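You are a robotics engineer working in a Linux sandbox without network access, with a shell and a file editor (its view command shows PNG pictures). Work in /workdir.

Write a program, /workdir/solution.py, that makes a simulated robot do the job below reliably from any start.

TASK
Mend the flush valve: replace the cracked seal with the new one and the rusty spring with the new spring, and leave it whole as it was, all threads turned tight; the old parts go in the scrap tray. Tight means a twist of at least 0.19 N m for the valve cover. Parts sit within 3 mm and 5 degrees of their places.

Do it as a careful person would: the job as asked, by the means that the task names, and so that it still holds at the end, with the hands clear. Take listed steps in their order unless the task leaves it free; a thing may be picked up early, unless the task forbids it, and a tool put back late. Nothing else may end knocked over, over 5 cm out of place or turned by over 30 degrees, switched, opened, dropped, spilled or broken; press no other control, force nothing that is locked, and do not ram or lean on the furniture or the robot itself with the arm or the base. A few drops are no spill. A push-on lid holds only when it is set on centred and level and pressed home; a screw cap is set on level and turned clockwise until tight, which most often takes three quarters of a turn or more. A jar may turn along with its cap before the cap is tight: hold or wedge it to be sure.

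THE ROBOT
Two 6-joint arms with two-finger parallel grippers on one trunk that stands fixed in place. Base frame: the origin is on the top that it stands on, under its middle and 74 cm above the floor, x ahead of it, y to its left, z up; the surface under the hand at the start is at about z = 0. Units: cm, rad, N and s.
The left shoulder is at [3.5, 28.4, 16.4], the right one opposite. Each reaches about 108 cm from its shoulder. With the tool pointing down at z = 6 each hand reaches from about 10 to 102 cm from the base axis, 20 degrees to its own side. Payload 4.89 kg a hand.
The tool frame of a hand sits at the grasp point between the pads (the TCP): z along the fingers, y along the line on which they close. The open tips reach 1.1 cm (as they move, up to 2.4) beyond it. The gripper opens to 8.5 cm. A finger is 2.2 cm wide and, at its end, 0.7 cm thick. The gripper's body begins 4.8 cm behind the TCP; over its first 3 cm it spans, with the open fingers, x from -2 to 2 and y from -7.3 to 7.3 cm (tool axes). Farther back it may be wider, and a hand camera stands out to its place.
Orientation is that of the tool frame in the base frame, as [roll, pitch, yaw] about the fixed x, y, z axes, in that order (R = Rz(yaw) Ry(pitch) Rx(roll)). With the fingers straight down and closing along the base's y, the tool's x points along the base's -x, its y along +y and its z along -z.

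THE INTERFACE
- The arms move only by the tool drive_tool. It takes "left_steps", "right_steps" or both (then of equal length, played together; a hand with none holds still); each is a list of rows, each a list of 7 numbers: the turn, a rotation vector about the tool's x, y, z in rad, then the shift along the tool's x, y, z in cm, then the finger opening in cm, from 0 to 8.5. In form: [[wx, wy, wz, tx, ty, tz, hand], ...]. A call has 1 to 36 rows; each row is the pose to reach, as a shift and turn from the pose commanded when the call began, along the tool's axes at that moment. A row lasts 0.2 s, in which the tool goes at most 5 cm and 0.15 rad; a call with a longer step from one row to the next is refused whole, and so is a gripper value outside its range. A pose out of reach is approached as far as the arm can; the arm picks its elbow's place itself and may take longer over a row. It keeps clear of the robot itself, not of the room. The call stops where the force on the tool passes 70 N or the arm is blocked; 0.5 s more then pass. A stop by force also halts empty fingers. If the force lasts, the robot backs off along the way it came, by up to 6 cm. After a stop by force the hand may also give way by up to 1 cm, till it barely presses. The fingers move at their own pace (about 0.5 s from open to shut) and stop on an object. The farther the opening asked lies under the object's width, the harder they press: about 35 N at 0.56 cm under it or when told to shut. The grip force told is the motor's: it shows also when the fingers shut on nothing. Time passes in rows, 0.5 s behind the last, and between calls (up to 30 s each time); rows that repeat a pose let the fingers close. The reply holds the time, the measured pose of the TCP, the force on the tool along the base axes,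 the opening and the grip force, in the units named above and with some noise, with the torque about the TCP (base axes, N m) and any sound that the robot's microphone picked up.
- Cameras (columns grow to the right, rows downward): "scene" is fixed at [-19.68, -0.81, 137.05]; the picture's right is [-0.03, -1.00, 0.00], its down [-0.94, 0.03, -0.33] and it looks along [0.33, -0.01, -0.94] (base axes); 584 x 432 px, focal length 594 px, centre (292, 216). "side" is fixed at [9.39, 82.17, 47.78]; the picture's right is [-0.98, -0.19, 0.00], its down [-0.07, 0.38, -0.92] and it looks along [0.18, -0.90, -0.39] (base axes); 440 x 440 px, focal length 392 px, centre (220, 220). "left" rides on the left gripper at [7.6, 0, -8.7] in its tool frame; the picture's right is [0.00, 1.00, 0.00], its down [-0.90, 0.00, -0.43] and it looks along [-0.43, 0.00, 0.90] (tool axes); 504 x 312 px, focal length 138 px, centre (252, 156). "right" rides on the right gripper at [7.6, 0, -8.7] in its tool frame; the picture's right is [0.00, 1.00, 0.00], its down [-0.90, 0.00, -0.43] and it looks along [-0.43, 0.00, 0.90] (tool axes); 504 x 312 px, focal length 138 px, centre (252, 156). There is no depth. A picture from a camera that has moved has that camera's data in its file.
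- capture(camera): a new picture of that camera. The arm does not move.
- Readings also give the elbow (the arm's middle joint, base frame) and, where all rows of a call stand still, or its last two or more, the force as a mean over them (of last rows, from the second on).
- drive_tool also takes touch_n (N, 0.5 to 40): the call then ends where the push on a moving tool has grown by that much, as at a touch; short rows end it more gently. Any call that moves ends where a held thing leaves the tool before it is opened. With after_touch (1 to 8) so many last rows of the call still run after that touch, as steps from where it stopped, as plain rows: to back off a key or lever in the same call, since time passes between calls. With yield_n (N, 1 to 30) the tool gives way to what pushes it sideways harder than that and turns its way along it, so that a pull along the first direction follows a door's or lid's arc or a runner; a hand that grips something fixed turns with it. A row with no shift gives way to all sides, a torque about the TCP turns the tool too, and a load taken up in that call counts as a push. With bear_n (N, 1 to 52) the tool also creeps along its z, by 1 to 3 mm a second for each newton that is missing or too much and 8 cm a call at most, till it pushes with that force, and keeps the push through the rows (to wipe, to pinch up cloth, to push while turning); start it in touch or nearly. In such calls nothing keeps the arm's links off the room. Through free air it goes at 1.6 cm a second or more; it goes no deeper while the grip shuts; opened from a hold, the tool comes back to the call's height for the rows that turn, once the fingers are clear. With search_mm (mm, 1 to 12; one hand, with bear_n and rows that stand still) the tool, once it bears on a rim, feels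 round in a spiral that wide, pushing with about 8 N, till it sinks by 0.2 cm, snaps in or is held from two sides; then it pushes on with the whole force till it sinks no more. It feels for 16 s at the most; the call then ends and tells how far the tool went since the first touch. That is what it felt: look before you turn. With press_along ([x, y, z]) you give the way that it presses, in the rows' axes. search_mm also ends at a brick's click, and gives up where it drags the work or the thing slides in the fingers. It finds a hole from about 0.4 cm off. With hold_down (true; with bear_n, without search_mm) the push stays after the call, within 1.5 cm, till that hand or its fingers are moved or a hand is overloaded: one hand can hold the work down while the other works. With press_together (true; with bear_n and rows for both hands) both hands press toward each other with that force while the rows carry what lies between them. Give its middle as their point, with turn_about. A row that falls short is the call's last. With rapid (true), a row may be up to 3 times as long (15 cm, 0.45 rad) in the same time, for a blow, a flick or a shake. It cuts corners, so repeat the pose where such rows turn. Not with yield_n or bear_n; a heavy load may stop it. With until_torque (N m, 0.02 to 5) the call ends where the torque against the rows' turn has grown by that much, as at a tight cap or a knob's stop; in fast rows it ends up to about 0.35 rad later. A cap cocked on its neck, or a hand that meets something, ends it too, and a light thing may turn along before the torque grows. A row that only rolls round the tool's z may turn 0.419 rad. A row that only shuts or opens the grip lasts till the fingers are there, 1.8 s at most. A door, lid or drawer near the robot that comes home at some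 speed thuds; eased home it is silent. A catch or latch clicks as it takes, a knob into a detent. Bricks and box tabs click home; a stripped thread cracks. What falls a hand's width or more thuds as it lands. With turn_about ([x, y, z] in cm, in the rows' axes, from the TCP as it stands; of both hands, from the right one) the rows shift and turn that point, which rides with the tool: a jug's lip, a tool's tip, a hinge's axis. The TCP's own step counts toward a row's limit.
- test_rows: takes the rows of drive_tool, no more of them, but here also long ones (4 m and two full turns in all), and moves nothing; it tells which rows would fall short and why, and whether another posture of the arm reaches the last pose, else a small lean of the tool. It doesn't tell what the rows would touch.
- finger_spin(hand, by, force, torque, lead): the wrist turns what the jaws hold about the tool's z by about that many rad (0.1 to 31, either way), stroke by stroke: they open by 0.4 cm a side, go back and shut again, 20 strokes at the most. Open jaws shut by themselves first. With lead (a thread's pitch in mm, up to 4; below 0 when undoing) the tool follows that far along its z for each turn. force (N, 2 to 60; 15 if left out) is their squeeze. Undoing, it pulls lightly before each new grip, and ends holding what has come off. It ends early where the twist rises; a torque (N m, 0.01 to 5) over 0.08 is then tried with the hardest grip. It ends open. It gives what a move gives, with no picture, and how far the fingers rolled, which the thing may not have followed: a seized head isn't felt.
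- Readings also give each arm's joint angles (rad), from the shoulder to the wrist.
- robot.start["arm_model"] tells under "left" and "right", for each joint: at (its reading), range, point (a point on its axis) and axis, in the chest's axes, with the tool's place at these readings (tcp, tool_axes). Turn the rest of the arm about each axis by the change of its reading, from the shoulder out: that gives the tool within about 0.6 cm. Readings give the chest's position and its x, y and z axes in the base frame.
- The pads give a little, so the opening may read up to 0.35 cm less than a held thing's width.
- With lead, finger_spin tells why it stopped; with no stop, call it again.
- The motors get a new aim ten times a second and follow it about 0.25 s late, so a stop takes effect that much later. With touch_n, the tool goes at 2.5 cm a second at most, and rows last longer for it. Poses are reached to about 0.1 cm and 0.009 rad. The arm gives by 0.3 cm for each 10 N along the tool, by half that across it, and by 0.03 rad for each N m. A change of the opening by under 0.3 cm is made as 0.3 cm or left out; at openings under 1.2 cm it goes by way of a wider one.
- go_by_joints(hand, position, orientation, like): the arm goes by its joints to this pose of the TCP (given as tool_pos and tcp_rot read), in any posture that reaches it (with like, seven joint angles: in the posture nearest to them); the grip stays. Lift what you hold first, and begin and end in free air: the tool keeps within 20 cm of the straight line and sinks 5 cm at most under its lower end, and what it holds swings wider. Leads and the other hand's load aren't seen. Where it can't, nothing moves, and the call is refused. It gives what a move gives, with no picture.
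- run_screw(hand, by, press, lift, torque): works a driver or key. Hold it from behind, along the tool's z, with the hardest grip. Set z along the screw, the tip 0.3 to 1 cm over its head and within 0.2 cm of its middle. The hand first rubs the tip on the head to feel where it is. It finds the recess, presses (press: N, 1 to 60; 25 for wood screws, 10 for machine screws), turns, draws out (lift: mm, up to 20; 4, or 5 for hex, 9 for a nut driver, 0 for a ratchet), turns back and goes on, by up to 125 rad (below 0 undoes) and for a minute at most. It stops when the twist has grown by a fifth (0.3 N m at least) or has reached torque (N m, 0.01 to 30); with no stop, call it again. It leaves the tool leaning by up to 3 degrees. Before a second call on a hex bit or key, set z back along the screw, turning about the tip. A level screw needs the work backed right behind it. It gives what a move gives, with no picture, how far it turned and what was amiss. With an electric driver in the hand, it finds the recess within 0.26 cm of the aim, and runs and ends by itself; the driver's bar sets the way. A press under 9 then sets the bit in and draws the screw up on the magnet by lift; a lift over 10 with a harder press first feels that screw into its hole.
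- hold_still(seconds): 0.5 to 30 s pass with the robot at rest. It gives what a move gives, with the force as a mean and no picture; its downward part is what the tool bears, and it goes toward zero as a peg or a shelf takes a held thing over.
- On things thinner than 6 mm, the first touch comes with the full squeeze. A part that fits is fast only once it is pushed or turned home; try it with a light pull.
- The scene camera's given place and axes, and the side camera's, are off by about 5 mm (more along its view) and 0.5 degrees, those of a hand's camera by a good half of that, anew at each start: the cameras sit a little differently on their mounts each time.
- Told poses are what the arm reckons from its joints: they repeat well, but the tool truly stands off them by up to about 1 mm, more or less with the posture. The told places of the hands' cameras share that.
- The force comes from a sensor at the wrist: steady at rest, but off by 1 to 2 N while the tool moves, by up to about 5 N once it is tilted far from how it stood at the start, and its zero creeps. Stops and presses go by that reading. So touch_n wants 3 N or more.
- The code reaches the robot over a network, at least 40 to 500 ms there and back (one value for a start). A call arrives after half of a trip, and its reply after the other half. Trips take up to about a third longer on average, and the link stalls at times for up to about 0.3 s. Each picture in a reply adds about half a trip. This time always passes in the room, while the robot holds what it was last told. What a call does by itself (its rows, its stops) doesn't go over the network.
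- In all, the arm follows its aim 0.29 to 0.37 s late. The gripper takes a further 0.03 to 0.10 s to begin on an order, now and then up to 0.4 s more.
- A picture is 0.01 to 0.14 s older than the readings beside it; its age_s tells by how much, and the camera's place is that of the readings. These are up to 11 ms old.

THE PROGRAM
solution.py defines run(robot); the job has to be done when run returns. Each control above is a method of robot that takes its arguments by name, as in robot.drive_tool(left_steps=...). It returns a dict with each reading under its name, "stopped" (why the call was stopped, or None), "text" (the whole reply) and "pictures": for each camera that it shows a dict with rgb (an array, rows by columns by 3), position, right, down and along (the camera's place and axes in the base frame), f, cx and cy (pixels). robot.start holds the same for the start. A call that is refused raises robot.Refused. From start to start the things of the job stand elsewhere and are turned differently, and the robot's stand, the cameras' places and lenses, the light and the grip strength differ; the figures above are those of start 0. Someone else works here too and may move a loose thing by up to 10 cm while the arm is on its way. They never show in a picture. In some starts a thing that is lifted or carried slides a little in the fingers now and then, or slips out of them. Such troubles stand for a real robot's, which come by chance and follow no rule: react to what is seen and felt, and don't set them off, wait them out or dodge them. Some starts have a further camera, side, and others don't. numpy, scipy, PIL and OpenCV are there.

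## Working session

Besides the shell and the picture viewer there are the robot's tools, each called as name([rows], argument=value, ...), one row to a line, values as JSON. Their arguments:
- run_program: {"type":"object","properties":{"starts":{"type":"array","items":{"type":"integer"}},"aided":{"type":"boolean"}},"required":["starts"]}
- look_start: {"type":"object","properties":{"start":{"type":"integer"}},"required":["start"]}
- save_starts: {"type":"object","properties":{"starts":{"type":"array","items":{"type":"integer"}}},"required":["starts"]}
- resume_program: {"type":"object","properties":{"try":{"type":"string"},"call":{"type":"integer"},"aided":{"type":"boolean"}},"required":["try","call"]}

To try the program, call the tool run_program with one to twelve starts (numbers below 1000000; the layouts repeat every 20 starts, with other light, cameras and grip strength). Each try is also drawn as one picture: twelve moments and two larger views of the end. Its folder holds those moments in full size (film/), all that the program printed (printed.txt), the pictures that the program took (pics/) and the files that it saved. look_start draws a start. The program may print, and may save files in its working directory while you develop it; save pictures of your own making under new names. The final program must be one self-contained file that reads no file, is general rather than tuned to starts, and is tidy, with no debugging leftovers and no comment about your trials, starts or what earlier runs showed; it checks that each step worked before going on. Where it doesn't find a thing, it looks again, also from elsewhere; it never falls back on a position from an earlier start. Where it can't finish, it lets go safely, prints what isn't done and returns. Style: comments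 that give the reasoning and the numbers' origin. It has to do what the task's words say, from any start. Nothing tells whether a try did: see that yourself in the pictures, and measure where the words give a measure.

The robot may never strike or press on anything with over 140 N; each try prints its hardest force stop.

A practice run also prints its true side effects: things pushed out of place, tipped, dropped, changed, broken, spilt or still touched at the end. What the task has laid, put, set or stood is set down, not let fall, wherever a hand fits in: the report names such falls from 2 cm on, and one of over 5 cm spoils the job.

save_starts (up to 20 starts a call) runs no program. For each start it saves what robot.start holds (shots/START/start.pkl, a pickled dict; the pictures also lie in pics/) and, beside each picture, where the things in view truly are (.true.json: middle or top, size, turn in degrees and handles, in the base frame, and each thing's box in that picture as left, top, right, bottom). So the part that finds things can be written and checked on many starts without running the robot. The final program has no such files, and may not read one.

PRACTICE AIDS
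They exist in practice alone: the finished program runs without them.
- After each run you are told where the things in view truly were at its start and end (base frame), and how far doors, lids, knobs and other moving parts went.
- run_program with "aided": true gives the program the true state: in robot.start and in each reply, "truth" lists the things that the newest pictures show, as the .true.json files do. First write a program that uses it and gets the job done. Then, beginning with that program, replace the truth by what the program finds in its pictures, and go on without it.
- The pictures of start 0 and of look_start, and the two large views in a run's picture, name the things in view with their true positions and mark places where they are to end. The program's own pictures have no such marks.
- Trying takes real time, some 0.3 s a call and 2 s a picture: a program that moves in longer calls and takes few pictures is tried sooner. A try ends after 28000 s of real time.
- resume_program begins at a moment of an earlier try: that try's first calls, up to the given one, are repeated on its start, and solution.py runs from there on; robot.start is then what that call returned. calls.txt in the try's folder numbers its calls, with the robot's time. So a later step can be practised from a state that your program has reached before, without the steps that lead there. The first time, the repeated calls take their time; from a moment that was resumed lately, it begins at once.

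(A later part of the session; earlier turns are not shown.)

```bash
cd /workdir && cat src/a_head.py src/c_arm.py
```

```text
"""Mend the flush valve: strip it, scrap the old seal and spring, and build it up with the new ones.

The valve is a stack on one upright stem. From below, as its leaflet draws it: seal, piston,
strainer, spring, spring retainer, a screwed cover and a pushed-on button. The stem is longer than
the fingers, so the rings are held with the hand leaning, which also puts the hand's camera right
over their bore. Cover and button are held from straight above, to be turned and pressed.

Units are cm, rad, N and s, in the base frame. A pose is (x, y, z, bearing, lean) of the TCP: the
bearing is the side that the hand's camera is on, the lean tips the fingers toward that side.
"""
from contextlib import suppress
from itertools import product

import cv2
import numpy as np
from scipy.optimize import least_squares
from scipy.spatial.transform import Rotation

UP = np.array([0.0, 0.0, 1.0])
RISE = np.array([0.0, 0.0, 1.0, 0.0, 0.0])
ROLL = np.array([0.0, 0.0, 0.0, 1.0, 0.0])

# Measures of the things themselves; where they stand is always found in the pictures.
PLATE = (12.0, 9.0, 0.8)            # the valve's blue foot: length, width, height
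BOLTS = np.array([[a * 4.8, b * 3.3, 1.05] for a in (-1, 1) for b in (-1, 1)])  # heads, from its middle
STEM_TOP = 17.5
OVER_STEM = STEM_TOP + 1.6          # clear of it, even for a part that has slid down in the fingers
PITCH = 0.2                         # of the cover's thread
THREAD = 0.6                        # its length: three turns
TRAY = (14.0, 11.0, 3.0)
TRAY_FLOOR = 0.4
LEAFLET = (42.0, 15.0, 26.5)        # an A3 card that slopes at 60 degrees: width, depth, height

# The task asks for 0.19 N m. The thread's friction and the sensor's noise are each about 0.05 N m.
TIGHT = 0.19 + 0.05 + 0.05

# From the robot's description.
BENCH = np.array([30.0, 0.0, 0.0])  # the middle of what both arms reach: searches spread from here
EYE = np.array([7.6, 0.0, -8.7])    # the hand's camera, in the tool's frame
WIDE = 8.5                          # full opening
SLACK = 1.4                         # of open fingers round a part: a side gets thrice the error of a look
PAD = 1.1                           # half a finger's width
MAX_ROWS = 36
FAST, TURN_STEP, ROLL_STEP = 4.5, 0.14, 0.41    # a row's step, each just inside its limit
BRISK = 0.5                         # the step that touch_n allows (2.5 cm/s)
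GENTLE = 0.12                       # a stop comes 0.3 s late: 0.2 cm or about 6 N more at this step
LEAN = np.radians(38)               # puts the camera plumb over the fingertips: atan(8.3 / 10.6)
TIP_FROM, TIP_TO = np.radians([55, -35])    # a quarter turn in which wrist and camera both clear the bench
BEARINGS = np.radians(np.arange(0, 360, 15))
TIME_LIMIT = 2400                   # robot's seconds; about four times what the job needs


class Setback(Exception):
    """A step didn't work, and may be tried again."""


class Slipped(Setback):
    """The part that was held has left the fingers."""


class Missed(Setback):
    """The part isn't where it was thought to be."""


class Lost(Missed):
    """A search of the whole bench hasn't found the part."""


class NoWay(Setback):
    """This arm has no clear way to where it is needed."""


class Crowded(NoWay):
    """The hand has no room to grip the part."""


class GiveUp(Exception):
    """The job can't be finished."""


# ---------------------------------------------------------------------------------- geometry

def heading(angle):
    """The level unit vector(s) at that angle from the base's x."""
    return np.stack([np.cos(angle), np.sin(angle), np.zeros_like(angle, dtype=float)], -1)


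def wrap(angle):
    return (angle + np.pi) % (2 * np.pi) - np.pi


def at_height(point, z):
    return np.array([point[0], point[1], z], float)


def apart(a, b):
    """The level distance between points."""
    return np.linalg.norm(np.asarray(a)[..., :2] - np.asarray(b)[..., :2], axis=-1)


def turned(points, yaw):
    return Rotation.from_euler("z", yaw).apply(points)


def tool_axes(pose):
    """The tool's axes, as columns, for one pose or many."""
    pose = np.asarray(pose, float)
    side, lean = heading(pose[..., 3]), pose[..., 4, None]
    x = np.cos(lean) * side + np.sin(lean) * UP
    z = np.sin(lean) * side - np.cos(lean) * UP
    return np.stack([x, np.cross(z, x), z], -1)


def pose_for(point, held_at, bearing, lean):
    """The pose that brings held_at (tool's frame) to the point."""
    pose = np.array([0, 0, 0, bearing, lean], float)
    pose[:3] = point - tool_axes(pose) @ held_at
    return pose


def between(start, end, step, turn_step):
    """Evenly spaced poses after start, up to and with end."""
    change = end - start
    count = int(np.ceil(max(np.linalg.norm(change[:3]) / step, np.linalg.norm(change[3:]) / turn_step, 1)))
    return [start + change * k / count for k in range(1, count + 1)]


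def tip_reach(gap):
    """How far the fingertips stand beyond the TCP: they swing on 5.7 cm links, 2.4 shut, 1.1 open."""
    return 2.4 - 5.7 + np.sqrt(5.7 ** 2 - (gap / 2 - 0.55) ** 2)


def plane(middle, reach, step):
    """A square, level grid of points round the middle; the first index runs along x."""
    line = np.arange(-round(reach / step), round(reach / step) + 1) * step
    x, y = np.meshgrid(line, line, indexing="ij")
    return np.stack([x, y, np.zeros_like(x)], -1) + middle


class Solid:
    """An upright box whose corners are rounded by radius, its rims by bevel; with no size, a cylinder."""

    def __init__(self, middle, top, radius=0.0, size=(0.0, 0.0), yaw=0.0, bottom=0.0, bevel=0.0):
        self.middle, self.half = at_height(middle, 0), np.array(size[:2]) / 2
        self.top, self.bottom, self.radius, self.yaw, self.bevel = top, bottom, radius, yaw, bevel

    def level_distance(self, points):
        sides = heading(np.array([self.yaw, self.yaw + np.pi / 2]))
        out = np.abs((points - self.middle) @ sides.T) - self.half
        return np.linalg.norm(np.maximum(out, 0), axis=-1) + np.minimum(out.max(-1), 0) - self.radius

    def distance(self, points):
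        level = self.level_distance(points) + self.bevel
        plumb = np.maximum(points[..., 2] - self.top, self.bottom - points[..., 2]) + self.bevel
        inside = np.minimum(np.maximum(level, plumb), 0)
        return np.hypot(np.maximum(level, 0), np.maximum(plumb, 0)) + inside - self.bevel

    def outline(self):
        rays = heading((np.arange(16) + 0.5) * np.pi / 8)
        ring = self.middle + turned(np.sign(rays) * [*self.half, 0] + self.radius * rays, self.yaw)
        return np.vstack([ring + self.bottom * UP, ring + self.top * UP])


# ------------------------------------------------------------------------------ parts and arms

class Part:
    """A round part of the valve. Its place is the middle of whatever side it rests on."""

    def __init__(self, name, width, height, seat, colour, where="stem", bore=0.9, lean=LEAN):
        self.name, self.width, self.height, self.bore = name, width, height, bore
        self.seat = seat            # the height of its underside in the whole valve
        self.colour = colour
        self.lean = lean            # of the hand that takes it off the stem or puts it on
        self.where = where          # "stem", "bench", "hand" or "tray"
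        self.place = None
        self.sure = False           # whether it is known to be at that place still
        self.upset = False          # whether it has had a mishap, so that it may be any way up
        self.slack = SLACK          # of the open fingers round it
        self.turns = 0              # quarter turns from upright
        self.lying = None           # the heading of its axis while it is on its side

    @property
    def opening(self):
        """Of the fingers that go round it: more for a part on its side, whose place is less exact."""
        return self.width + self.slack * (1 if self.lying is None else 1.7)

    @property
    def profile(self):
        """Its length and height as it rests."""
        return (self.width, self.height) if self.lying is None else (self.height, self.width)

    @property
    def radii(self):
        """Of the edges that it shows from above: its bore and its rim, which may be rounded."""
        return np.r_[self.bore / 2 + np.array([-0.08, 0]), self.width / 2 + np.linspace(-0.24, 0.08, 5)]

    def hold(self, lean):
        """Where its place is to be in the tool's frame.

        The pads' lowest corner stays 0.2 cm (twice the arm's error) over what is below, and at most
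        a pad's length (3.7 cm) under its top. Its axis halves the pads 0.6 cm up, at a ring's middle.
        """
        ahead = (min(0.6 / max(np.tan(lean), 0.1), 2 * PAD * np.cos(lean)) - 0.6 * np.tan(lean)) / 2
        corner = np.array([-PAD, 0, tip_reach(self.width)])
        return corner + np.array([ahead, 0, -max(0.2, self.profile[1] - 3.7)]) @ tool_axes([0, 0, 0, 0, lean])

    def solid(self):
        across = self.width if self.lying is None else np.hypot(self.width, self.height)
        return Solid(self.place, self.place[2] + self.profile[1], across / 2 + 0.1)


class Arm:
    """One arm: its moves, the room that it takes up, and its camera."""

    def __init__(self, robot, side):
        self.robot, self.side = robot, side
        self.mirror = np.array([1, 1 if side == "right" else -1, 1])
        self.base = np.add(robot.start["chest position"], robot.start["arm_model"][side]["point"][0])
        # It rests folded up over its shoulder, and gets there by way of a pose like the one it starts in.
        self.resting = [np.r_[self.base + self.mirror * place, np.pi, 0] for place in ([44, 13.4, 28], [18, 13.4, 50])]
        # The other arm as it rests, 84 cm to the side: its shoulder, its upper arm, and all the rest.
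        pieces = (0, 77, (0, 14), 9, 24), (-3, 70, (0, 0), 9, 64), (6, 77, (28, 14), 64, 99)
        self.other = [Solid(self.base + self.mirror * [x, y, 0], top, 7.0, size, bottom=bottom)
                      for x, y, size, bottom, top in pieces]
        self.load = self.hold = None        # the part in the fingers, and its place in the tool's frame
        self.opening = WIDE
        self.wall_behind = True
        self.trail = []     # the ways that it has come, each a list of poses
        self.mount, self.bolts, self.stems = np.zeros(6), [], None
        self.tips = {}      # where the stem's tip was seen to be, by the leaning hand's bearing
        self.reply = robot.start
        self.axes = self.read_axes()

    def read(self, name):
        return np.array(self.reply[f"{self.side}_{name}"], float)

    def read_axes(self):
        return Rotation.from_euler("xyz", self.read("tcp_rot")).as_matrix()

    @property
    def pose(self):
        x, y, z = self.axes.T
        return np.array([*self.read("tool_pos"), np.arctan2(y[0], -y[1]), np.arctan2(x[2], -z[2])])

    def load_place(self):
        return self.read("tool_pos") + self.read_axes() @ self.hold

    def in_tool(self, point):
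        return (point - self.read("tool_pos")) @ self.read_axes()

    # Moving

    def rows_for(self, poses, openings=None):
        poses = np.array(poses)
        turns = Rotation.from_matrix(self.axes.T @ tool_axes(poses)).as_rotvec()
        for before, turn in zip(turns, turns[1:]):
            if np.linalg.norm(turn - before) > np.pi:       # past half a turn the vector must not flip
                turn *= 1 - 2 * np.pi / np.linalg.norm(turn)
        return np.c_[turns, (poses[:, :3] - self.read("tool_pos")) @ self.axes, openings or [self.opening] * len(poses)]

    def send(self, rows, **options):
        """Play the rows, and tell whether the touch or twist that was asked for ended them."""
        try:
            self.reply = self.robot.drive_tool(**{f"{self.side}_steps": np.array(rows, float).tolist()}, **options)
        except self.robot.Refused as refusal:
            raise NoWay(f"a move was refused: {refusal}") from None
        # Rows count from the commanded axes, which no reading tells. So they are reckoned along, and
        # drawn toward the readings, which scatter round them by 0.009 rad; a stop sets them anew.
        reckoned = self.axes @ Rotation.from_rotvec(rows[-1][:3]).as_matrix()
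        off = Rotation.from_matrix(reckoned.T @ self.read_axes()).as_rotvec()
        self.axes = reckoned @ Rotation.from_rotvec(off * (1 if np.linalg.norm(off) > 0.03 else 0.1)).as_matrix()
        if self.load and self.read("finger_gap") < self.load.width - 0.8:
            raise Slipped(f"the {self.load.name} has slipped out of the fingers")
        if any("out of reach" in key for key in self.reply):
            raise NoWay(f"the {self.side} arm fell short of a pose")
        if "blocked" in (self.reply["stopped"] or ""):
            raise NoWay(self.reply["stopped"])
        if self.reply["stopped"] and not options:
            raise Setback(self.reply["stopped"])
        return bool(self.reply["stopped"])

    def move(self, *poses, step=FAST, opening=None, **options):
        """Go straight from pose to pose. Corners are given twice, since the arm lags and would cut them.

        A new opening is taken after the first pose, where the fingers are clear of what they let go.
        """
        start, path, openings = self.pose, [], []
        start[3] = poses[0][3] - wrap(poses[0][3] - start[3])
        for pose in poses:
            path += path[-1:] + between(start, pose, step, TURN_STEP)
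            openings += [self.opening] * (len(path) - len(openings))
            start, self.opening = pose, self.opening if opening is None else opening
        return any(self.send(self.rows_for(path[k:k + MAX_ROWS], openings[k:k + MAX_ROWS]), **options)
                   for k in range(0, len(path), MAX_ROWS))

    def plumb(self, *legs, **options):
        """Go straight up or down, by legs of (rise, step)."""
        path = [self.pose]
        for rise, step in legs:
            path += between(path[-1], path[-1] + rise * RISE, step, TURN_STEP)
        return any(self.send(self.rows_for(path[k:k + MAX_ROWS]), **options) for k in range(1, len(path), MAX_ROWS))

    def roll(self, angle, rise=0.0, step=ROLL_STEP, **options):
        """Turn the upright hand about its axis, anticlockwise from above for angles over 0."""
        count = max(int(np.ceil(abs(angle) / step)), 1)
        shares = np.arange(1, min(count, MAX_ROWS) + 1) / count
        return self.send([[0, 0, -angle * s, 0, 0, -rise * s, self.opening] for s in shares], **options)

    def set_fingers(self, opening):
        self.opening = opening
        self.send([[0, 0, 0, 0, 0, 0, opening]])

    def settle(self):
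        """Wait a row, since the arm is still up to 0.1 cm short of its pose when a long move ends."""
        self.set_fingers(self.opening)

    def grip(self, part, place):
        """Take hold of the part at that place, and check by the opening that it is there."""
        hold = self.in_tool(place) * [1, 0, 1]      # the fingers draw it to their middle
        self.set_fingers(0.0)
        width = float(self.read("finger_gap"))
        # A lying spring may be caught across its corners.
        if not -0.5 < width - part.width < (0.35 if part.lying is None else 1.0):
            self.set_fingers(part.opening)
            raise Missed(f"the fingers shut to {width:.1f} cm, so they haven't got the {part.name}")
        self.load, self.hold = part, hold
        part.where = "hand"

    def release(self, where, opening=None):
        part, place = self.load, self.load_place()
        part.where, part.place, part.sure, self.load = where, place, True, None
        self.set_fingers(opening or part.opening)

    def reaches(self, poses):
        """Whether the robot finds the way in reach and clear of itself."""
        start, path = self.pose, []
        for pose in poses:
            path += between(start, pose, 30, 0.6)
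            start = pose
        try:
            reply = self.robot.test_rows(**{f"{self.side}_steps": self.rows_for(path).tolist()})
        except self.robot.Refused:
            return False
        return "fall short" not in reply["text"]

    # The room that it takes up

    def links(self, poses):
        """Balls round wrist and forearm, their radii, the last joint's angle, and the reach to spare.

        By the arm model: the wrist's middle lies 24.2 cm behind the TCP and 13.4 cm beside the
        arm's plane, the joint before it 10 cm further back; upper arm 42.5 cm, forearm 39.2 cm.
        The left arm is reckoned as the mirror image of the right.
        """
        axes = tool_axes(poses)
        x, z = axes[..., 0] * self.mirror, axes[..., 2] * self.mirror
        wrist = (poses[:, :3] - self.base) * self.mirror - 24.2 * z
        span = np.hypot(wrist[:, 0], wrist[:, 1])
        ahead = heading(np.arctan2(wrist[:, 1], wrist[:, 0]) - np.arcsin(13.4 / np.maximum(span, 13.4)))
        aside = np.cross(UP, ahead)
        pivot = np.cross(z, aside)
        pivot /= np.linalg.norm(pivot, axis=1, keepdims=True)
        end = wrist - 10 * pivot - 13.4 * aside
        length = np.linalg.norm(end, axis=1)
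        slope = np.arctan2(end[:, 2], (end * ahead).sum(1))
        slope += np.arccos(np.clip((42.5 ** 2 + length ** 2 - 39.2 ** 2) / (2 * 42.5 * length), -1, 1))
        elbow = 42.5 * (np.cos(slope)[:, None] * ahead + np.sin(slope)[:, None] * UP)
        balls = [wrist, wrist - 3 * z, wrist - 5 * pivot, wrist - 11 * pivot, end + 7 * aside, end - 2 * aside]
        balls += [end + share * (elbow - end) for share in np.linspace(0.1, 1, 7)]
        twist = np.arctan2((np.cross(x, pivot) * z).sum(1), -(pivot * x).sum(1))
        # To the folded or stretched arm, to the last joint's stop at 3.05 rad (0.1 rad counts as 1 cm), and to
        # where a wall may be: ahead of where the hands start, or behind the arm as it rests.
        rear = elbow[:, 0] + np.minimum(13.8 * aside[:, 0], 0)
        spare = np.min([span - 15.5, length - 13, 81 - length, 10 * (3.05 - np.abs(twist)),
                        55 - wrist[:, 0], rear + (23.5 if self.wall_behind else 99)], axis=0)
        return np.stack(balls, 1) * self.mirror + self.base, np.full(len(balls), 5.5), twist, spare

    def raised(self, pose, height):
        """The pose brought to that height, or as far toward it as is in easy reach and clear of the other arm."""
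        poses = np.linspace(pose, pose + (height - pose[2]) * RISE, 16)
        spare, gap = self.links(poses)[3], self.clearance(poses, self.opening, [])
        free = np.logical_and.accumulate(spare >= min(spare[0], 0)) & (spare > 1)
        return poses[max(np.flatnonzero(free & (gap > np.clip(gap[0] - 0.3, 0.2, 2.5))), default=0)]

    def hand_balls(self, opening):
        """Balls (x, y, z, radius) that fill fingers, gripper and camera, in the tool's frame."""
        tip, half = tip_reach(opening), opening / 2
        finger = [(x, half + 0.4, tip - back, 0.5) for x in (-0.7, 0.7) for back in (0.45, 1.4)]
        finger += [(0, half + 0.9, tip - 2.8, 1.3), (0, half + 1.3, tip - 4.6, 1.7), (0, half + 1.2, tip - 6.4, 2.0),
                   (0, half / 2 + 2.6, -8.0, 2.3)]
        body = [(0, 0, -6.8, 2.0), (0, 0, -11, 4.2), (-3.6, 0, -9.5, 2.4), (0, 0, -15, 4.6), (0, 0, -19.5, 4.8),
                (8.2, 0, -10, 2.2), (5.5, 0, -11.5, 1.5)]
        return np.array(finger + [(x, -y, z, r) for x, y, z, r in finger] + body)

    def clearance(self, poses, opening, solids):
        """For each pose, the gap between arm or load and the nearest solid; -99 where the pose can't be had."""
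        poses, hand = np.array(poses), self.hand_balls(opening)
        if self.load:
            hand = np.vstack([hand, [*self.hold, self.load.width / 2]])
        links, radii, _, spare = self.links(poses)
        balls = np.concatenate([poses[:, None, :3] + hand[:, :3] @ tool_axes(poses).transpose(0, 2, 1), links], 1)
        radii = np.r_[hand[:, 3], radii]
        gaps = np.min([solid.distance(balls) for solid in solids + self.other], axis=0) - radii
        # Only the fingers may come close to the bench itself.
        aloft = (balls[..., 2] - radii > 0.5) | (np.r_[hand[:, 2], np.full(links.shape[1], -99)] > -6)
        return np.where((spare > 0) & aloft.all(1), gaps.min(1), -99)

    # Its camera

    def view(self, picture):
        """The picture as a View, with the hand's own outline marked as covered."""
        view = View(picture, self.mount)
        opening = float(self.read("finger_gap"))
        tip, half = tip_reach(opening), opening / 2
        # Cuts through a finger from its tip back: half its width, its inner and outer side, and the cut's z.
        slices = [(PAD, half, half + 0.8, tip), (1.4, half, half + 2.6, tip - 3.6),
                  (2.0, half - 1, half + 3.4, tip - 6), (2.0, 0, 6.5, -8.5)]
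        pieces = [[(x, sign * y, z) for wide, *ys, z in pair for x in (-wide, wide) for y in ys]
                  for pair in zip(slices, slices[1:]) for sign in (-1, 1)]
        pieces.append([(x, y, z) for wide, z in ((2.0, -4.8), (4.0, -8.5)) for x in (-wide, wide) for y in (-4, 4)])
        for piece in pieces:
            view.shade(view.covered, self.read("tool_pos") + np.array(piece) @ self.read_axes().T)
        return view

    def look(self):
        self.settle()
        return self.view(self.robot.capture(camera=self.side)["pictures"][self.side])

    def learn(self, view, middle, yaw):
        """Add the bolts that the view shows, and fit the camera's mount and the valve's axis to all so far.

        The axis is fitted once for the upright hand and once for the leaning one, because the arm
        truly stands off its readings by up to 0.1 cm, according to its posture. Returns the plate's yaw.
        """
        leaning = int(self.pose[4] > LEAN / 2)
        for index, guess in enumerate(middle + turned(BOLTS, yaw)):
            pixel = find_bolt(view, guess)
            if pixel is not None:
                self.bolts.append((view.told, leaning, index, (pixel - view.centre) / view.focal))

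        def misfit(x):
            # All in units of their spread: mount 0.005 rad and 0.3 cm, postures 0.05 cm, bolts 0.15 px.
            errors = [x[:3] / 0.005, x[3:6] / 0.3, (x[6:8] - x[8:10]) / 0.05, x[6:8] - middle[:2], x[10:] - yaw]
            corners = turned(BOLTS, x[10])
            for told, posture, k, ray in self.bolts:
                axes, eye = corrected(*told, x)
                local = axes @ (at_height(x[6 + 2 * posture:], 0) + corners[k] - eye)
                errors.append((local[:2] / local[2] - ray) * view.focal / 0.15)
            return np.concatenate(errors)

        fit = least_squares(misfit, np.r_[self.mount, middle[:2], middle[:2], yaw], loss="soft_l1", f_scale=1.5).x
        self.mount, self.stems = fit[:6], (at_height(fit[6:], 0), at_height(fit[8:], 0))
        return fit[10]

    def tips_at(self, bearing):
        return self.tips.setdefault(int(np.argmin(np.abs(wrap(BEARINGS - bearing)))), [])

    def stem(self, part, z, bearing=None):
        """The point of the valve's axis at that height, for the posture in which the part is held.

        Best is the tip itself, seen from the very pose in which a ring is later seen in the hand:
        then the errors of arm and camera are the same in both, and cancel.
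        """
        tips = self.tips_at(self.pose[3] if bearing is None else bearing)
        return at_height(np.median(tips, axis=0) if tips and part.lean else self.stems[int(part.lean > 0)], z)
```

```bash
cd /workdir && sed -n 1,420p src/d_job.py
```

```text
# ------------------------------------------------------------------------------------ the job

class Bench:
    """What stands where, and how an arm gets about without touching it."""

    def __init__(self, robot, parts):
        self.robot, self.parts = robot, parts
        self.valve = self.tray = self.leaflet = None    # each (middle, yaw)
        self.pipe_sides = (-1, 1)
        self.ground = plane(BENCH, 60, 1.0)
        self.bare = np.zeros(self.ground.shape[:2], bool)

    def fixed_views(self):
        """New pictures from the cameras that don't ride on a hand."""
        views = []
        for name in ("scene", "side"):
            if name in self.robot.start["pictures"]:
                with suppress(Setback):
                    views.append(View(self.robot.capture(camera=name)["pictures"][name]))
        return views

    def valve_solids(self):
        middle, yaw = self.valve
        solids = [Solid(middle, PLATE[2] + 0.25, size=PLATE, yaw=yaw), Solid(middle, 8.5, 2.9)]
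        # The inlet pipe, 2.9 cm thick at its nut, lies across the plate and ends 7.4 cm from the stem.
        solids += [Solid(middle + side * 3.7 * heading(yaw + np.pi / 2), 6.7, 1.2, (0.5, 5), yaw, bottom=3.7, bevel=1.2)
                   for side in self.pipe_sides]
        return solids + [Solid(middle, 15.7, 2.9), Solid(middle, 18.9, 1.7)]

    def tray_solids(self):
        """The tray's four walls."""
        middle, yaw = self.tray
        return [Solid(middle + (TRAY[k % 2] / 2 - 0.2) * heading(yaw + k * np.pi / 2), TRAY[2],
                      size=(0.4, TRAY[1 - k % 2]), yaw=yaw + k * np.pi / 2) for k in range(4)]

    def solids(self, but=None, valve=True):
        """Everything on the bench, leaving out one part or the valve where the hand is meant to meet it."""
        # The foot, bracket and pole of the robot's head, and the feet of its arms.
        solids = [Solid([0, 0], 8, 4.7), Solid([-0.5, 0], 11.5, size=(15, 5), bottom=8), Solid([0, 0], 30, 1.5)]
        solids += [Solid(model["point"][0], 22, 7.0) for model in self.robot.start["arm_model"].values()]
        if self.valve and valve:
            solids += self.valve_solids()
        if self.tray:
            solids += self.tray_solids()
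        if self.leaflet:
            # Its slope as a flight of steps; the prop reaches 5 cm further back.
            (middle, yaw), (width, depth, height) = self.leaflet, LEAFLET
            for share in np.arange(8) / 8:
                front, back = (share - 0.5) * depth, depth / 2 + 5
                solids.append(Solid(middle + (front + back) / 2 * heading(yaw), (share + 1 / 8) * height, 1.0,
                                    size=(back - front, width), yaw=yaw))
        return solids + [part.solid() for part in self.parts
                         if part is not but and part.where in ("bench", "tray") and part.sure]

    def floor(self, place):
        """The height of what a part rests on at that place."""
        for (middle, yaw), size, height in ((self.valve, PLATE, PLATE[2]), (self.tray, TRAY, TRAY_FLOOR)):
            if Solid(middle, 0, size=size, yaw=yaw).level_distance(place) < 0:
                return height
        return 0.0

    def screens(self, but):
        """The solids that can hide a part or be taken for it. It may lie on the plate, so of that only the bolts."""
        screens = [solid for solid in self.solids(but) if solid.top > PLATE[2] + 0.3 or solid.radius > 0]
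        screens += [Solid(head, head[2], 0.4, bottom=PLATE[2]) for head in self.valve[0] + turned(BOLTS, self.valve[1])]
        if but.colour is rust:      # shadows in the tray have that very tone
            screens.append(Solid(self.tray[0], TRAY[2], size=TRAY, yaw=self.tray[1]))
        return screens

    def sightings(self, views, part, near, reach):
        """Places where the part seems to be, likeliest first. The views speak for or against each other's."""
        screens, found = self.screens(part), []
        blobs = [blob for view in views for blob in find_blobs(view, part, near, reach, screens)]
        for doubt, place, _ in blobs:
            patch = plane(at_height(place, part.height / 2), 2.5, 0.25)     # the cameras differ by up to 2 cm
            doubt += sum(view.shows(patch, screens).all() and mat(view.tones(patch)).mean() > 0.98 for view in views)
            if doubt < 2 and apart(place, near) < reach:
                found.append((doubt - 0.4 * sum(apart(place, blob[1]) < 2 for blob in blobs), place))
        return [place for _, place in sorted(found, key=lambda item: item[0])]

    def review(self, view):
        """Note the bare ground that the view shows, and follow up parts that someone has moved."""
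        self.bare |= mat(view.tones(self.ground)) & view.shows(self.ground)
        for part in self.parts:
            if part.where != "bench" or part.place is None:
                continue
            top = plane(part.place + part.profile[1] * UP, part.width / 2 + 0.5, 0.2)
            if (apart(part.place, view.eye) < 1.2 * (view.eye[2] - part.height)
                    and view.shows(top, self.screens(part)).all() and mat(view.tones(top)).mean() > 0.95):
                part.sure = False
            if not part.sure:
                for place in self.sightings([view], part, part.place, 13)[:1]:
                    part.place, part.sure = place, True

    def parking_places(self, arm, part):
        """Bare spots for the part, best first: near the valve, with room for the hand all round."""
        room = cv2.distanceTransform(cv2.medianBlur(np.uint8(self.bare), 3), cv2.DIST_L2, 5)
        cost = apart(self.ground, self.valve[0]) + 2 * np.maximum(28 - apart(self.ground, arm.base), 0)
        cost += 4 * np.maximum(16 - self.ground[..., 0], 0) + 2 * np.maximum(apart(self.ground, arm.base) - 65, 0)
        for solid in self.solids(part):
            gap = solid.level_distance(self.ground)
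            room = np.minimum(room, gap)
            cost += 3 * np.maximum(part.width / 2 + (9 if max(solid.top, part.height) > 5 else 6) - gap, 0)
        cost[room < part.width / 2 + 3.5] = np.inf
        places = []
        while len(places) < 6 and np.isfinite(cost.min()):
            places.append(self.ground.reshape(-1, 3)[cost.argmin()])
            cost[apart(self.ground, places[-1]) < 6] = np.inf
        return places

    def route(self, arm, goal):
        """Poses that lead up, across and down to the goal, if possible 2 cm clear of all things; or None."""
        start, solids = arm.pose, self.solids()
        turn = wrap(goal[3] - start[3])
        # Nothing loose is taller than the cover, so going over that height misses what was moved unseen.
        lowest = (10 + (np.linalg.norm(arm.hold) if arm.load else 2.5)) * (apart(start, goal) > 9)
        level = max(start[2], goal[2], lowest)
        heights = np.r_[np.arange(level, max(level, 44) + 1, 4), np.arange(level - 4, max(lowest, start[2]), -4)]
        widest, best = 0.1, None
        for swing in (0, 14):       # a way that bends outward keeps off the robot's own feet
            for angle in (turn, turn - np.copysign(2 * np.pi, turn)):
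                end = np.r_[goal[:3], start[3] + angle, goal[4]]
                for height in heights:
                    first, last = arm.raised(start, height), arm.raised(end, height)
                    bend = arm.raised((first + last) / 2 + [swing, 0, 0, 0, 0], height)
                    poses = np.array([first] + between(first, bend, 2, 0.15) + between(bend, last, 2, 0.15))
                    if np.abs(np.diff(arm.links(poses)[2])).max() > 1:      # across the last joint's stop
                        continue
                    way = [first] + [bend] * (not np.allclose(bend, (first + last) / 2)) + [last, end]
                    gaps = arm.clearance(poses, arm.opening, solids)
                    # It may begin or end closer to something, but not come closer on the way.
                    ends = [gap for gap, pose in ((gaps[0], start), (gaps[-1], end)) if abs(height - pose[2]) < 1]
                    if gaps.min() >= max(min([2.0] + ends), -1) - 0.05:
                        return way
                    if gaps.min() > widest:
                        widest, best = gaps.min(), way
        return best

    def approach(self, arm, choices, opening, solids):
        """Go to the first pose of the best choice (a list of poses for the work there); return it, or None.

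        Best is the one with most room, up to 2.5 cm, and then the one with least turning of the wrist.
        """
        twist_now = arm.links(arm.pose[None])[2][0]
        ranked = []
        for poses in choices:
            dense = np.array(poses[:1] + [p for a, b in zip(poses, poses[1:]) for p in between(a, b, 2.5, 0.3)])
            over = np.array([poses[0] + rise * RISE for rise in np.arange(0, max(22 - poses[0][2], 1), 4)])
            gap = arm.clearance(np.vstack([dense, over]), opening, solids).min()
            twist, spare = arm.links(dense)[2:]
            if gap > 0.15 and spare.min() > 1.5:
                ranked.append((min(gap, 2.5) - 0.3 * abs(twist[0] - twist_now)
                               - max(np.abs(twist).max() - 2.0, 0), poses))
        for _, poses in sorted(ranked, key=lambda item: -item[0])[:24]:
            way = self.route(arm, poses[0])
            if way:
                poses = [pose + (way[-1][3] - poses[0][3]) * ROLL for pose in poses]
                # The work is tried 0.5 cm to each side as well, since the last look may shift it.
                sways = [poses[-1] + [*(0.5 * side), 0, 0] for side in heading(np.arange(4) * np.pi / 2)]
                if arm.reaches(way + poses[1:] + sways):
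                    arm.trail.append([np.r_[arm.pose[:3], way[0][3:]]] + way)
                    arm.move(*way, opening=None if arm.load else opening)
                    return poses
        return None

    def go(self, arm, choices, opening, solids):
        """The same where there is nothing else to try."""
        poses = self.approach(arm, choices, opening, solids)
        if poses is None:
            raise NoWay(f"the {arm.side} arm finds no clear way")
        return poses


class Job:
    def __init__(self, robot):
        self.robot = robot
        self.button = Part("push button", 3.4, 2.3, 16.5, grey, lean=0.0)
        self.cover = Part("valve cover", 5.5, 8.3, 7.3, grey, lean=0.0)
        self.retainer = Part("spring retainer", 2.55, 1.0, 14.0, blue)
        self.old_spring = Part("rusty spring", 1.85, 2.0, 12.0, rust, bore=1.3)
        self.strainer = Part("strainer", 3.05, 1.1, 10.9, white)
        self.piston = Part("piston", 3.55, 1.4, 9.5, brass)
        self.old_seal = Part("cracked seal", 3.8, 1.0, 8.5, grey)
        self.new_seal = Part("new seal", 3.8, 1.0, 8.5, red, where="bench")
        self.new_spring = Part("new spring", 1.85, 2.0, 12.0, grey, where="bench", bore=1.3)
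        self.steps = [(self.button, "bench"), (self.cover, "bench"), (self.retainer, "bench"),
                      (self.old_spring, "tray"), (self.strainer, "bench"), (self.piston, "bench"),
                      (self.old_seal, "tray")]
        self.steps += [(part, "stem") for part in (self.new_seal, self.piston, self.strainer, self.new_spring,
                                                   self.retainer, self.cover, self.button)]
        self.undone = 0.0       # how far the cover has risen on its thread
        self.bench = Bench(robot, list(dict.fromkeys(part for part, _ in self.steps)))
        self.arm, self.idle = Arm(robot, "right"), Arm(robot, "left")

    # Finding things

    def rest(self, arm):
        """Fold the arm up, out of the other's way. From a dead end it first goes back as it came."""
        while not (poses := self.bench.approach(arm, [arm.resting], WIDE, self.bench.solids())):
            if not arm.trail or apart(arm.trail[-1][-1], arm.pose) > 1:
                raise NoWay(f"the {arm.side} arm finds no way to its rest")
            arm.move(*arm.trail.pop()[-2::-1])
        arm.move(poses[1])

    def change_arms(self):
        self.rest(self.arm)
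        self.arm, self.idle = self.idle, self.arm
        self.arm.move(self.arm.resting[0])

    def look_down(self, point, height, lean=0.0):
        """A picture from plumb over the point at that height or, where there is no room, from higher or aside."""
        for rise, aside, lean in ((0, 0, lean), (8, 0, LEAN), (0, 7, LEAN), (12, 0, 0.0)):
            choices = [[pose_for(at_height(point, height + rise) - aside * heading(bearing), EYE, bearing, lean)]
                       for bearing in BEARINGS]
            if self.bench.approach(self.arm, choices, WIDE, self.bench.solids()):
                return self.arm.look()
        raise NoWay(f"the {self.arm.side} arm can't look where it should")

    def sweep(self):
        """Pictures from high over one part of the bench after another."""
        for point in ((25, 0), (28, -20), (28, 20), (45, 0), (40, -38), (40, 38), (12, -14), (12, 14)):
            with suppress(NoWay):
                yield self.look_down(point, 42)

    def find_fixtures(self, views):
        """Look for valve and tray as far as they aren't known, and tell whether both are now."""
        bench = self.bench
        bench.valve = bench.valve or find_rectangle(views, navy, PLATE, at_height(BENCH, PLATE[2]), 55)
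        bench.tray = bench.tray or find_rectangle(views, orange, TRAY, at_height(BENCH, TRAY[2] / 2), 55)
        return bench.valve and bench.tray

    def find_valve(self):
        """Close pictures of the valve. Where one arm doesn't get them, the other searches anew."""
        for _ in range(3):
            try:
                if self.find_fixtures([]) or any(self.find_fixtures([view]) for view in self.sweep()):
                    return self.gauge()
            except Setback as setback:
                print(f"Setback: {setback}.")
            self.change_arms()
            self.bench.valve = None
        raise GiveUp("the valve or the scrap tray is nowhere to be seen")

    def survey(self):
        """Find valve, tray, leaflet and new parts, and choose the arm."""
        bench, views = self.bench, []
        for name, read in (("scene", View), (self.arm.side, self.arm.view), (self.idle.side, self.idle.view)):
            with suppress(Setback):
                views.append(read(self.robot.start["pictures"][name]))
        bench.leaflet = find_leaflet(views)
        # No camera sees what the elbows would meet, but the leaflet is propped up on the bench's wall side.
        self.arm.wall_behind = self.idle.wall_behind = not bench.leaflet or bench.leaflet[0][0] < self.arm.base[0]
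        # The free ground is on the side away from the tray, so the arm of that side does the work.
        if self.find_fixtures(views) and bench.tray[0][1] < bench.valve[0][1]:
            self.arm, self.idle = self.idle, self.arm
        self.rest(self.idle)
        close = self.find_valve()
        bench.leaflet = find_leaflet(views + close)
        middle, yaw = bench.valve
        # The pipe is on the side where less of the mat shows at the place of its nut.
        ends = {side: plane(at_height(middle + side * 6.0 * heading(yaw + np.pi / 2), 5.2), 0.6, 0.3)
                for side in (-1, 1)}
        bench.pipe_sides = [min(ends, key=lambda side: sum(
            (mat(view.tones(ends[side])) & view.shows(ends[side])).mean() for view in views[:1] + close))]
        for view in views + close:
            bench.bare |= mat(view.tones(bench.ground)) & view.shows(bench.ground)
        # The new parts are found now, so that nothing is set down in their way.
        for part in (self.new_seal, self.new_spring):
            places = bench.sightings(views[:1] + close, part, middle, 42)
            if len(places) > 1 and apart(places[0], places[1]) < 2:
                part.place, part.sure = places[0], True
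            else:
                with suppress(Setback):
                    self.locate(part)

    def roll_room(self):
        """How far the upright hand can roll from here, clockwise (below 0) and anticlockwise."""
        arm, solids = self.arm, self.bench.solids(valve=False)
        limits = []
        for sense in (-1, 1):
            angles = sense * np.arange(0, 6, 0.1)
            poses = arm.pose + angles[:, None] * ROLL
            clear = (arm.clearance(poses, WIDE, solids) > 1) & (arm.links(poses)[3] > 1)
            angles = angles[np.logical_and.accumulate(clear)]
            limits.append(next((a for a in angles[::-4] if arm.reaches([arm.pose + a * ROLL])), 0.0))
        return limits

    def gauge(self):
        """Measure the valve's axis for this arm. Seen from all round it, the camera's own error cancels."""
        arm, bench = self.arm, self.bench
        over = at_height(bench.valve[0], 23.5)      # the open tips pass 3.5 cm over the button
        bench.go(arm, [[np.r_[over, bearing, 0]] for bearing in BEARINGS], WIDE, bench.solids())
        low, high = self.roll_room()
        span = min(high - low, 1.5 * np.pi)
        views = []
        for angle in [(low + high + span) / 2] + [-span / 3] * 3:
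            arm.roll(angle)
            views.append(arm.look())
        plate = find_rectangle(views, navy, PLATE, at_height(over, PLATE[2]), 14)
        if plate is None:
            raise Setback("the valve isn't where it seemed to be")
        arm.bolts = []
        for view in views:
            yaw = arm.learn(view, *plate)
        if len(arm.bolts) < 6:
            arm.stems = None
            raise Setback("too few of the valve's bolts can be seen")
        bench.valve = arm.stems[0], yaw
        for view in views:
            view.axes, view.eye = corrected(*view.told, arm.mount)
        return views

    def leads(self, part):
        """Places to look for the part: where it was, then what ever wider looks suggest."""
        bench = self.bench
        if part.sure:
            yield part.place
        part.sure = False
        if part.place is not None:
            last = part.place
            with suppress(NoWay):
                yield from bench.sightings([self.look_down(last, 34)], part, last, 24)[:2]
        yield from bench.sightings(bench.fixed_views(), part, bench.valve[0], 55)[:3]
        for view in self.sweep():
            yield from bench.sightings([view] + bench.fixed_views()[:1], part, view.eye, 40)[:2]

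    def locate(self, part):
        """Find the part, looking from so high that the hand is clear of it however it lies."""
        tried, beyond_reach = [], None
        for place in self.leads(part):
            if any(apart(place, other) < 2 for other in tried):
                continue
            tried.append(place)
            for _ in range(3):
                try:
                    view = self.look_down(place, 25, part.lean)
                except NoWay as no_way:
                    if part.sure and not part.upset:    # the other arm is tried before any search
                        raise
                    beyond_reach = no_way
                    break
                self.bench.review(view)
                blobs = find_blobs(view, part, place, 14, self.bench.screens(part))
                if not blobs:
                    break
                # One that is where it was expected goes before a slightly better one elsewhere.
                _, seen, outline = min(blobs, key=lambda blob: blob[0] + 0.5 * (apart(blob[1], place) > 1.5))
                offset, place = apart(seen, place), seen
                if offset < 1.5:
                    part.place, part.sure = at_height(place, self.bench.floor(place)), True
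                    if part.upset:
                        top, _ = find_circle(view, part.place + part.height * UP, part.radii, 0.7)
                        part.turns, part.lying = find_posture(view, part, top, outline)
                    return self.examine(part, view)
            part.sure = False
        raise beyond_reach or Lost(f"the {part.name} is nowhere to be seen")

    def examine(self, part, view):
        """Measure the part in a picture from plumb above, where an upright one shows true circles."""
        blobs = [blob for blob in find_blobs(view, part, part.place, 8, self.bench.screens(part))
                 if apart(blob[1], part.place) < 1.5]
        if not blobs:
            raise Setback(f"the {part.name} isn't where it was")
        place = at_height(blobs[0][1], part.place[2])
        top, _ = find_circle(view, place + part.height * UP, part.radii, 0.7)
        part.place = top - part.height * UP if part.lying is None else place

    # Taking parts

    def go_over_stem(self, part):
        """Bring the hand over the stem, turned so that it can go down to the part's seat."""
        arm, solids = self.arm, self.bench.solids(valve=False)
        hold, high = (arm.hold, OVER_STEM) if arm.load else (part.hold(part.lean), OVER_STEM + 1.2 * (not part.lean))
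        choices = [[pose_for(arm.stem(part, z, bearing), hold, bearing, part.lean) for z in (high, min(part.seat, 8.5))]
                   for bearing in BEARINGS]
        known = [poses for poses in choices if part.lean and arm.tips_at(poses[0][3])]
        if not self.bench.approach(arm, known, part.opening, solids):
            self.bench.go(arm, choices, part.opening, solids)

    def grip_on_stem(self, part):
        """Take hold of the topmost part on its seat."""
        arm = self.arm
        self.go_over_stem(part)
        view = arm.look()
        arm.learn(view, *self.bench.valve)
        self.bench.review(view)
        if part in (self.retainer, self.strainer, self.piston):     # on these the dark tip stands out
            tip, clear = find_circle(view, at_height(arm.stems[1], STEM_TOP), [0.3, 0.35, 0.4], 0.35)
            if clear > 0.4:
                arm.tips_at(arm.pose[3]).append(tip)
        seat = arm.stem(part, part.seat + min(self.undone, THREAD) * (part is self.cover))
        if arm.move(pose_for(seat, part.hold(part.lean), arm.pose[3], part.lean), step=BRISK, touch_n=6):
            raise Setback(f"the hand met something on its way down to the {part.name}")
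        arm.grip(part, seat)

    def take_off(self, part):
        """Lift the topmost part off the stem."""
        arm = self.arm
        self.grip_on_stem(part)
        if part is self.cover:
            self.unscrew()
        if part is self.button:
            arm.plumb((1.2, 0.3))       # a push fit: the arm's give makes this up to 40 N
        if arm.plumb((OVER_STEM - arm.load_place()[2], BRISK), touch_n=15):
            raise Setback(f"the {part.name} sticks on the stem")

    def regrip_cover(self, angle):
        """Let go of the cover, roll the hand by that angle, and grip it again at the proper height."""
        arm, cover = self.arm, self.cover
        place = arm.stem(cover, cover.seat + np.clip(self.undone, 0, THREAD))
        arm.release("stem")
        arm.roll(angle, place[2] + cover.hold(0.0)[2] - arm.pose[2])
        arm.grip(cover, place)

    def unscrew(self):
        """Undo the cover stroke by stroke, rising with its thread, till a light pull lifts it."""
        arm = self.arm
        back, ahead = self.roll_room()
        stroke = ahead - back
        for _ in range(12):
```

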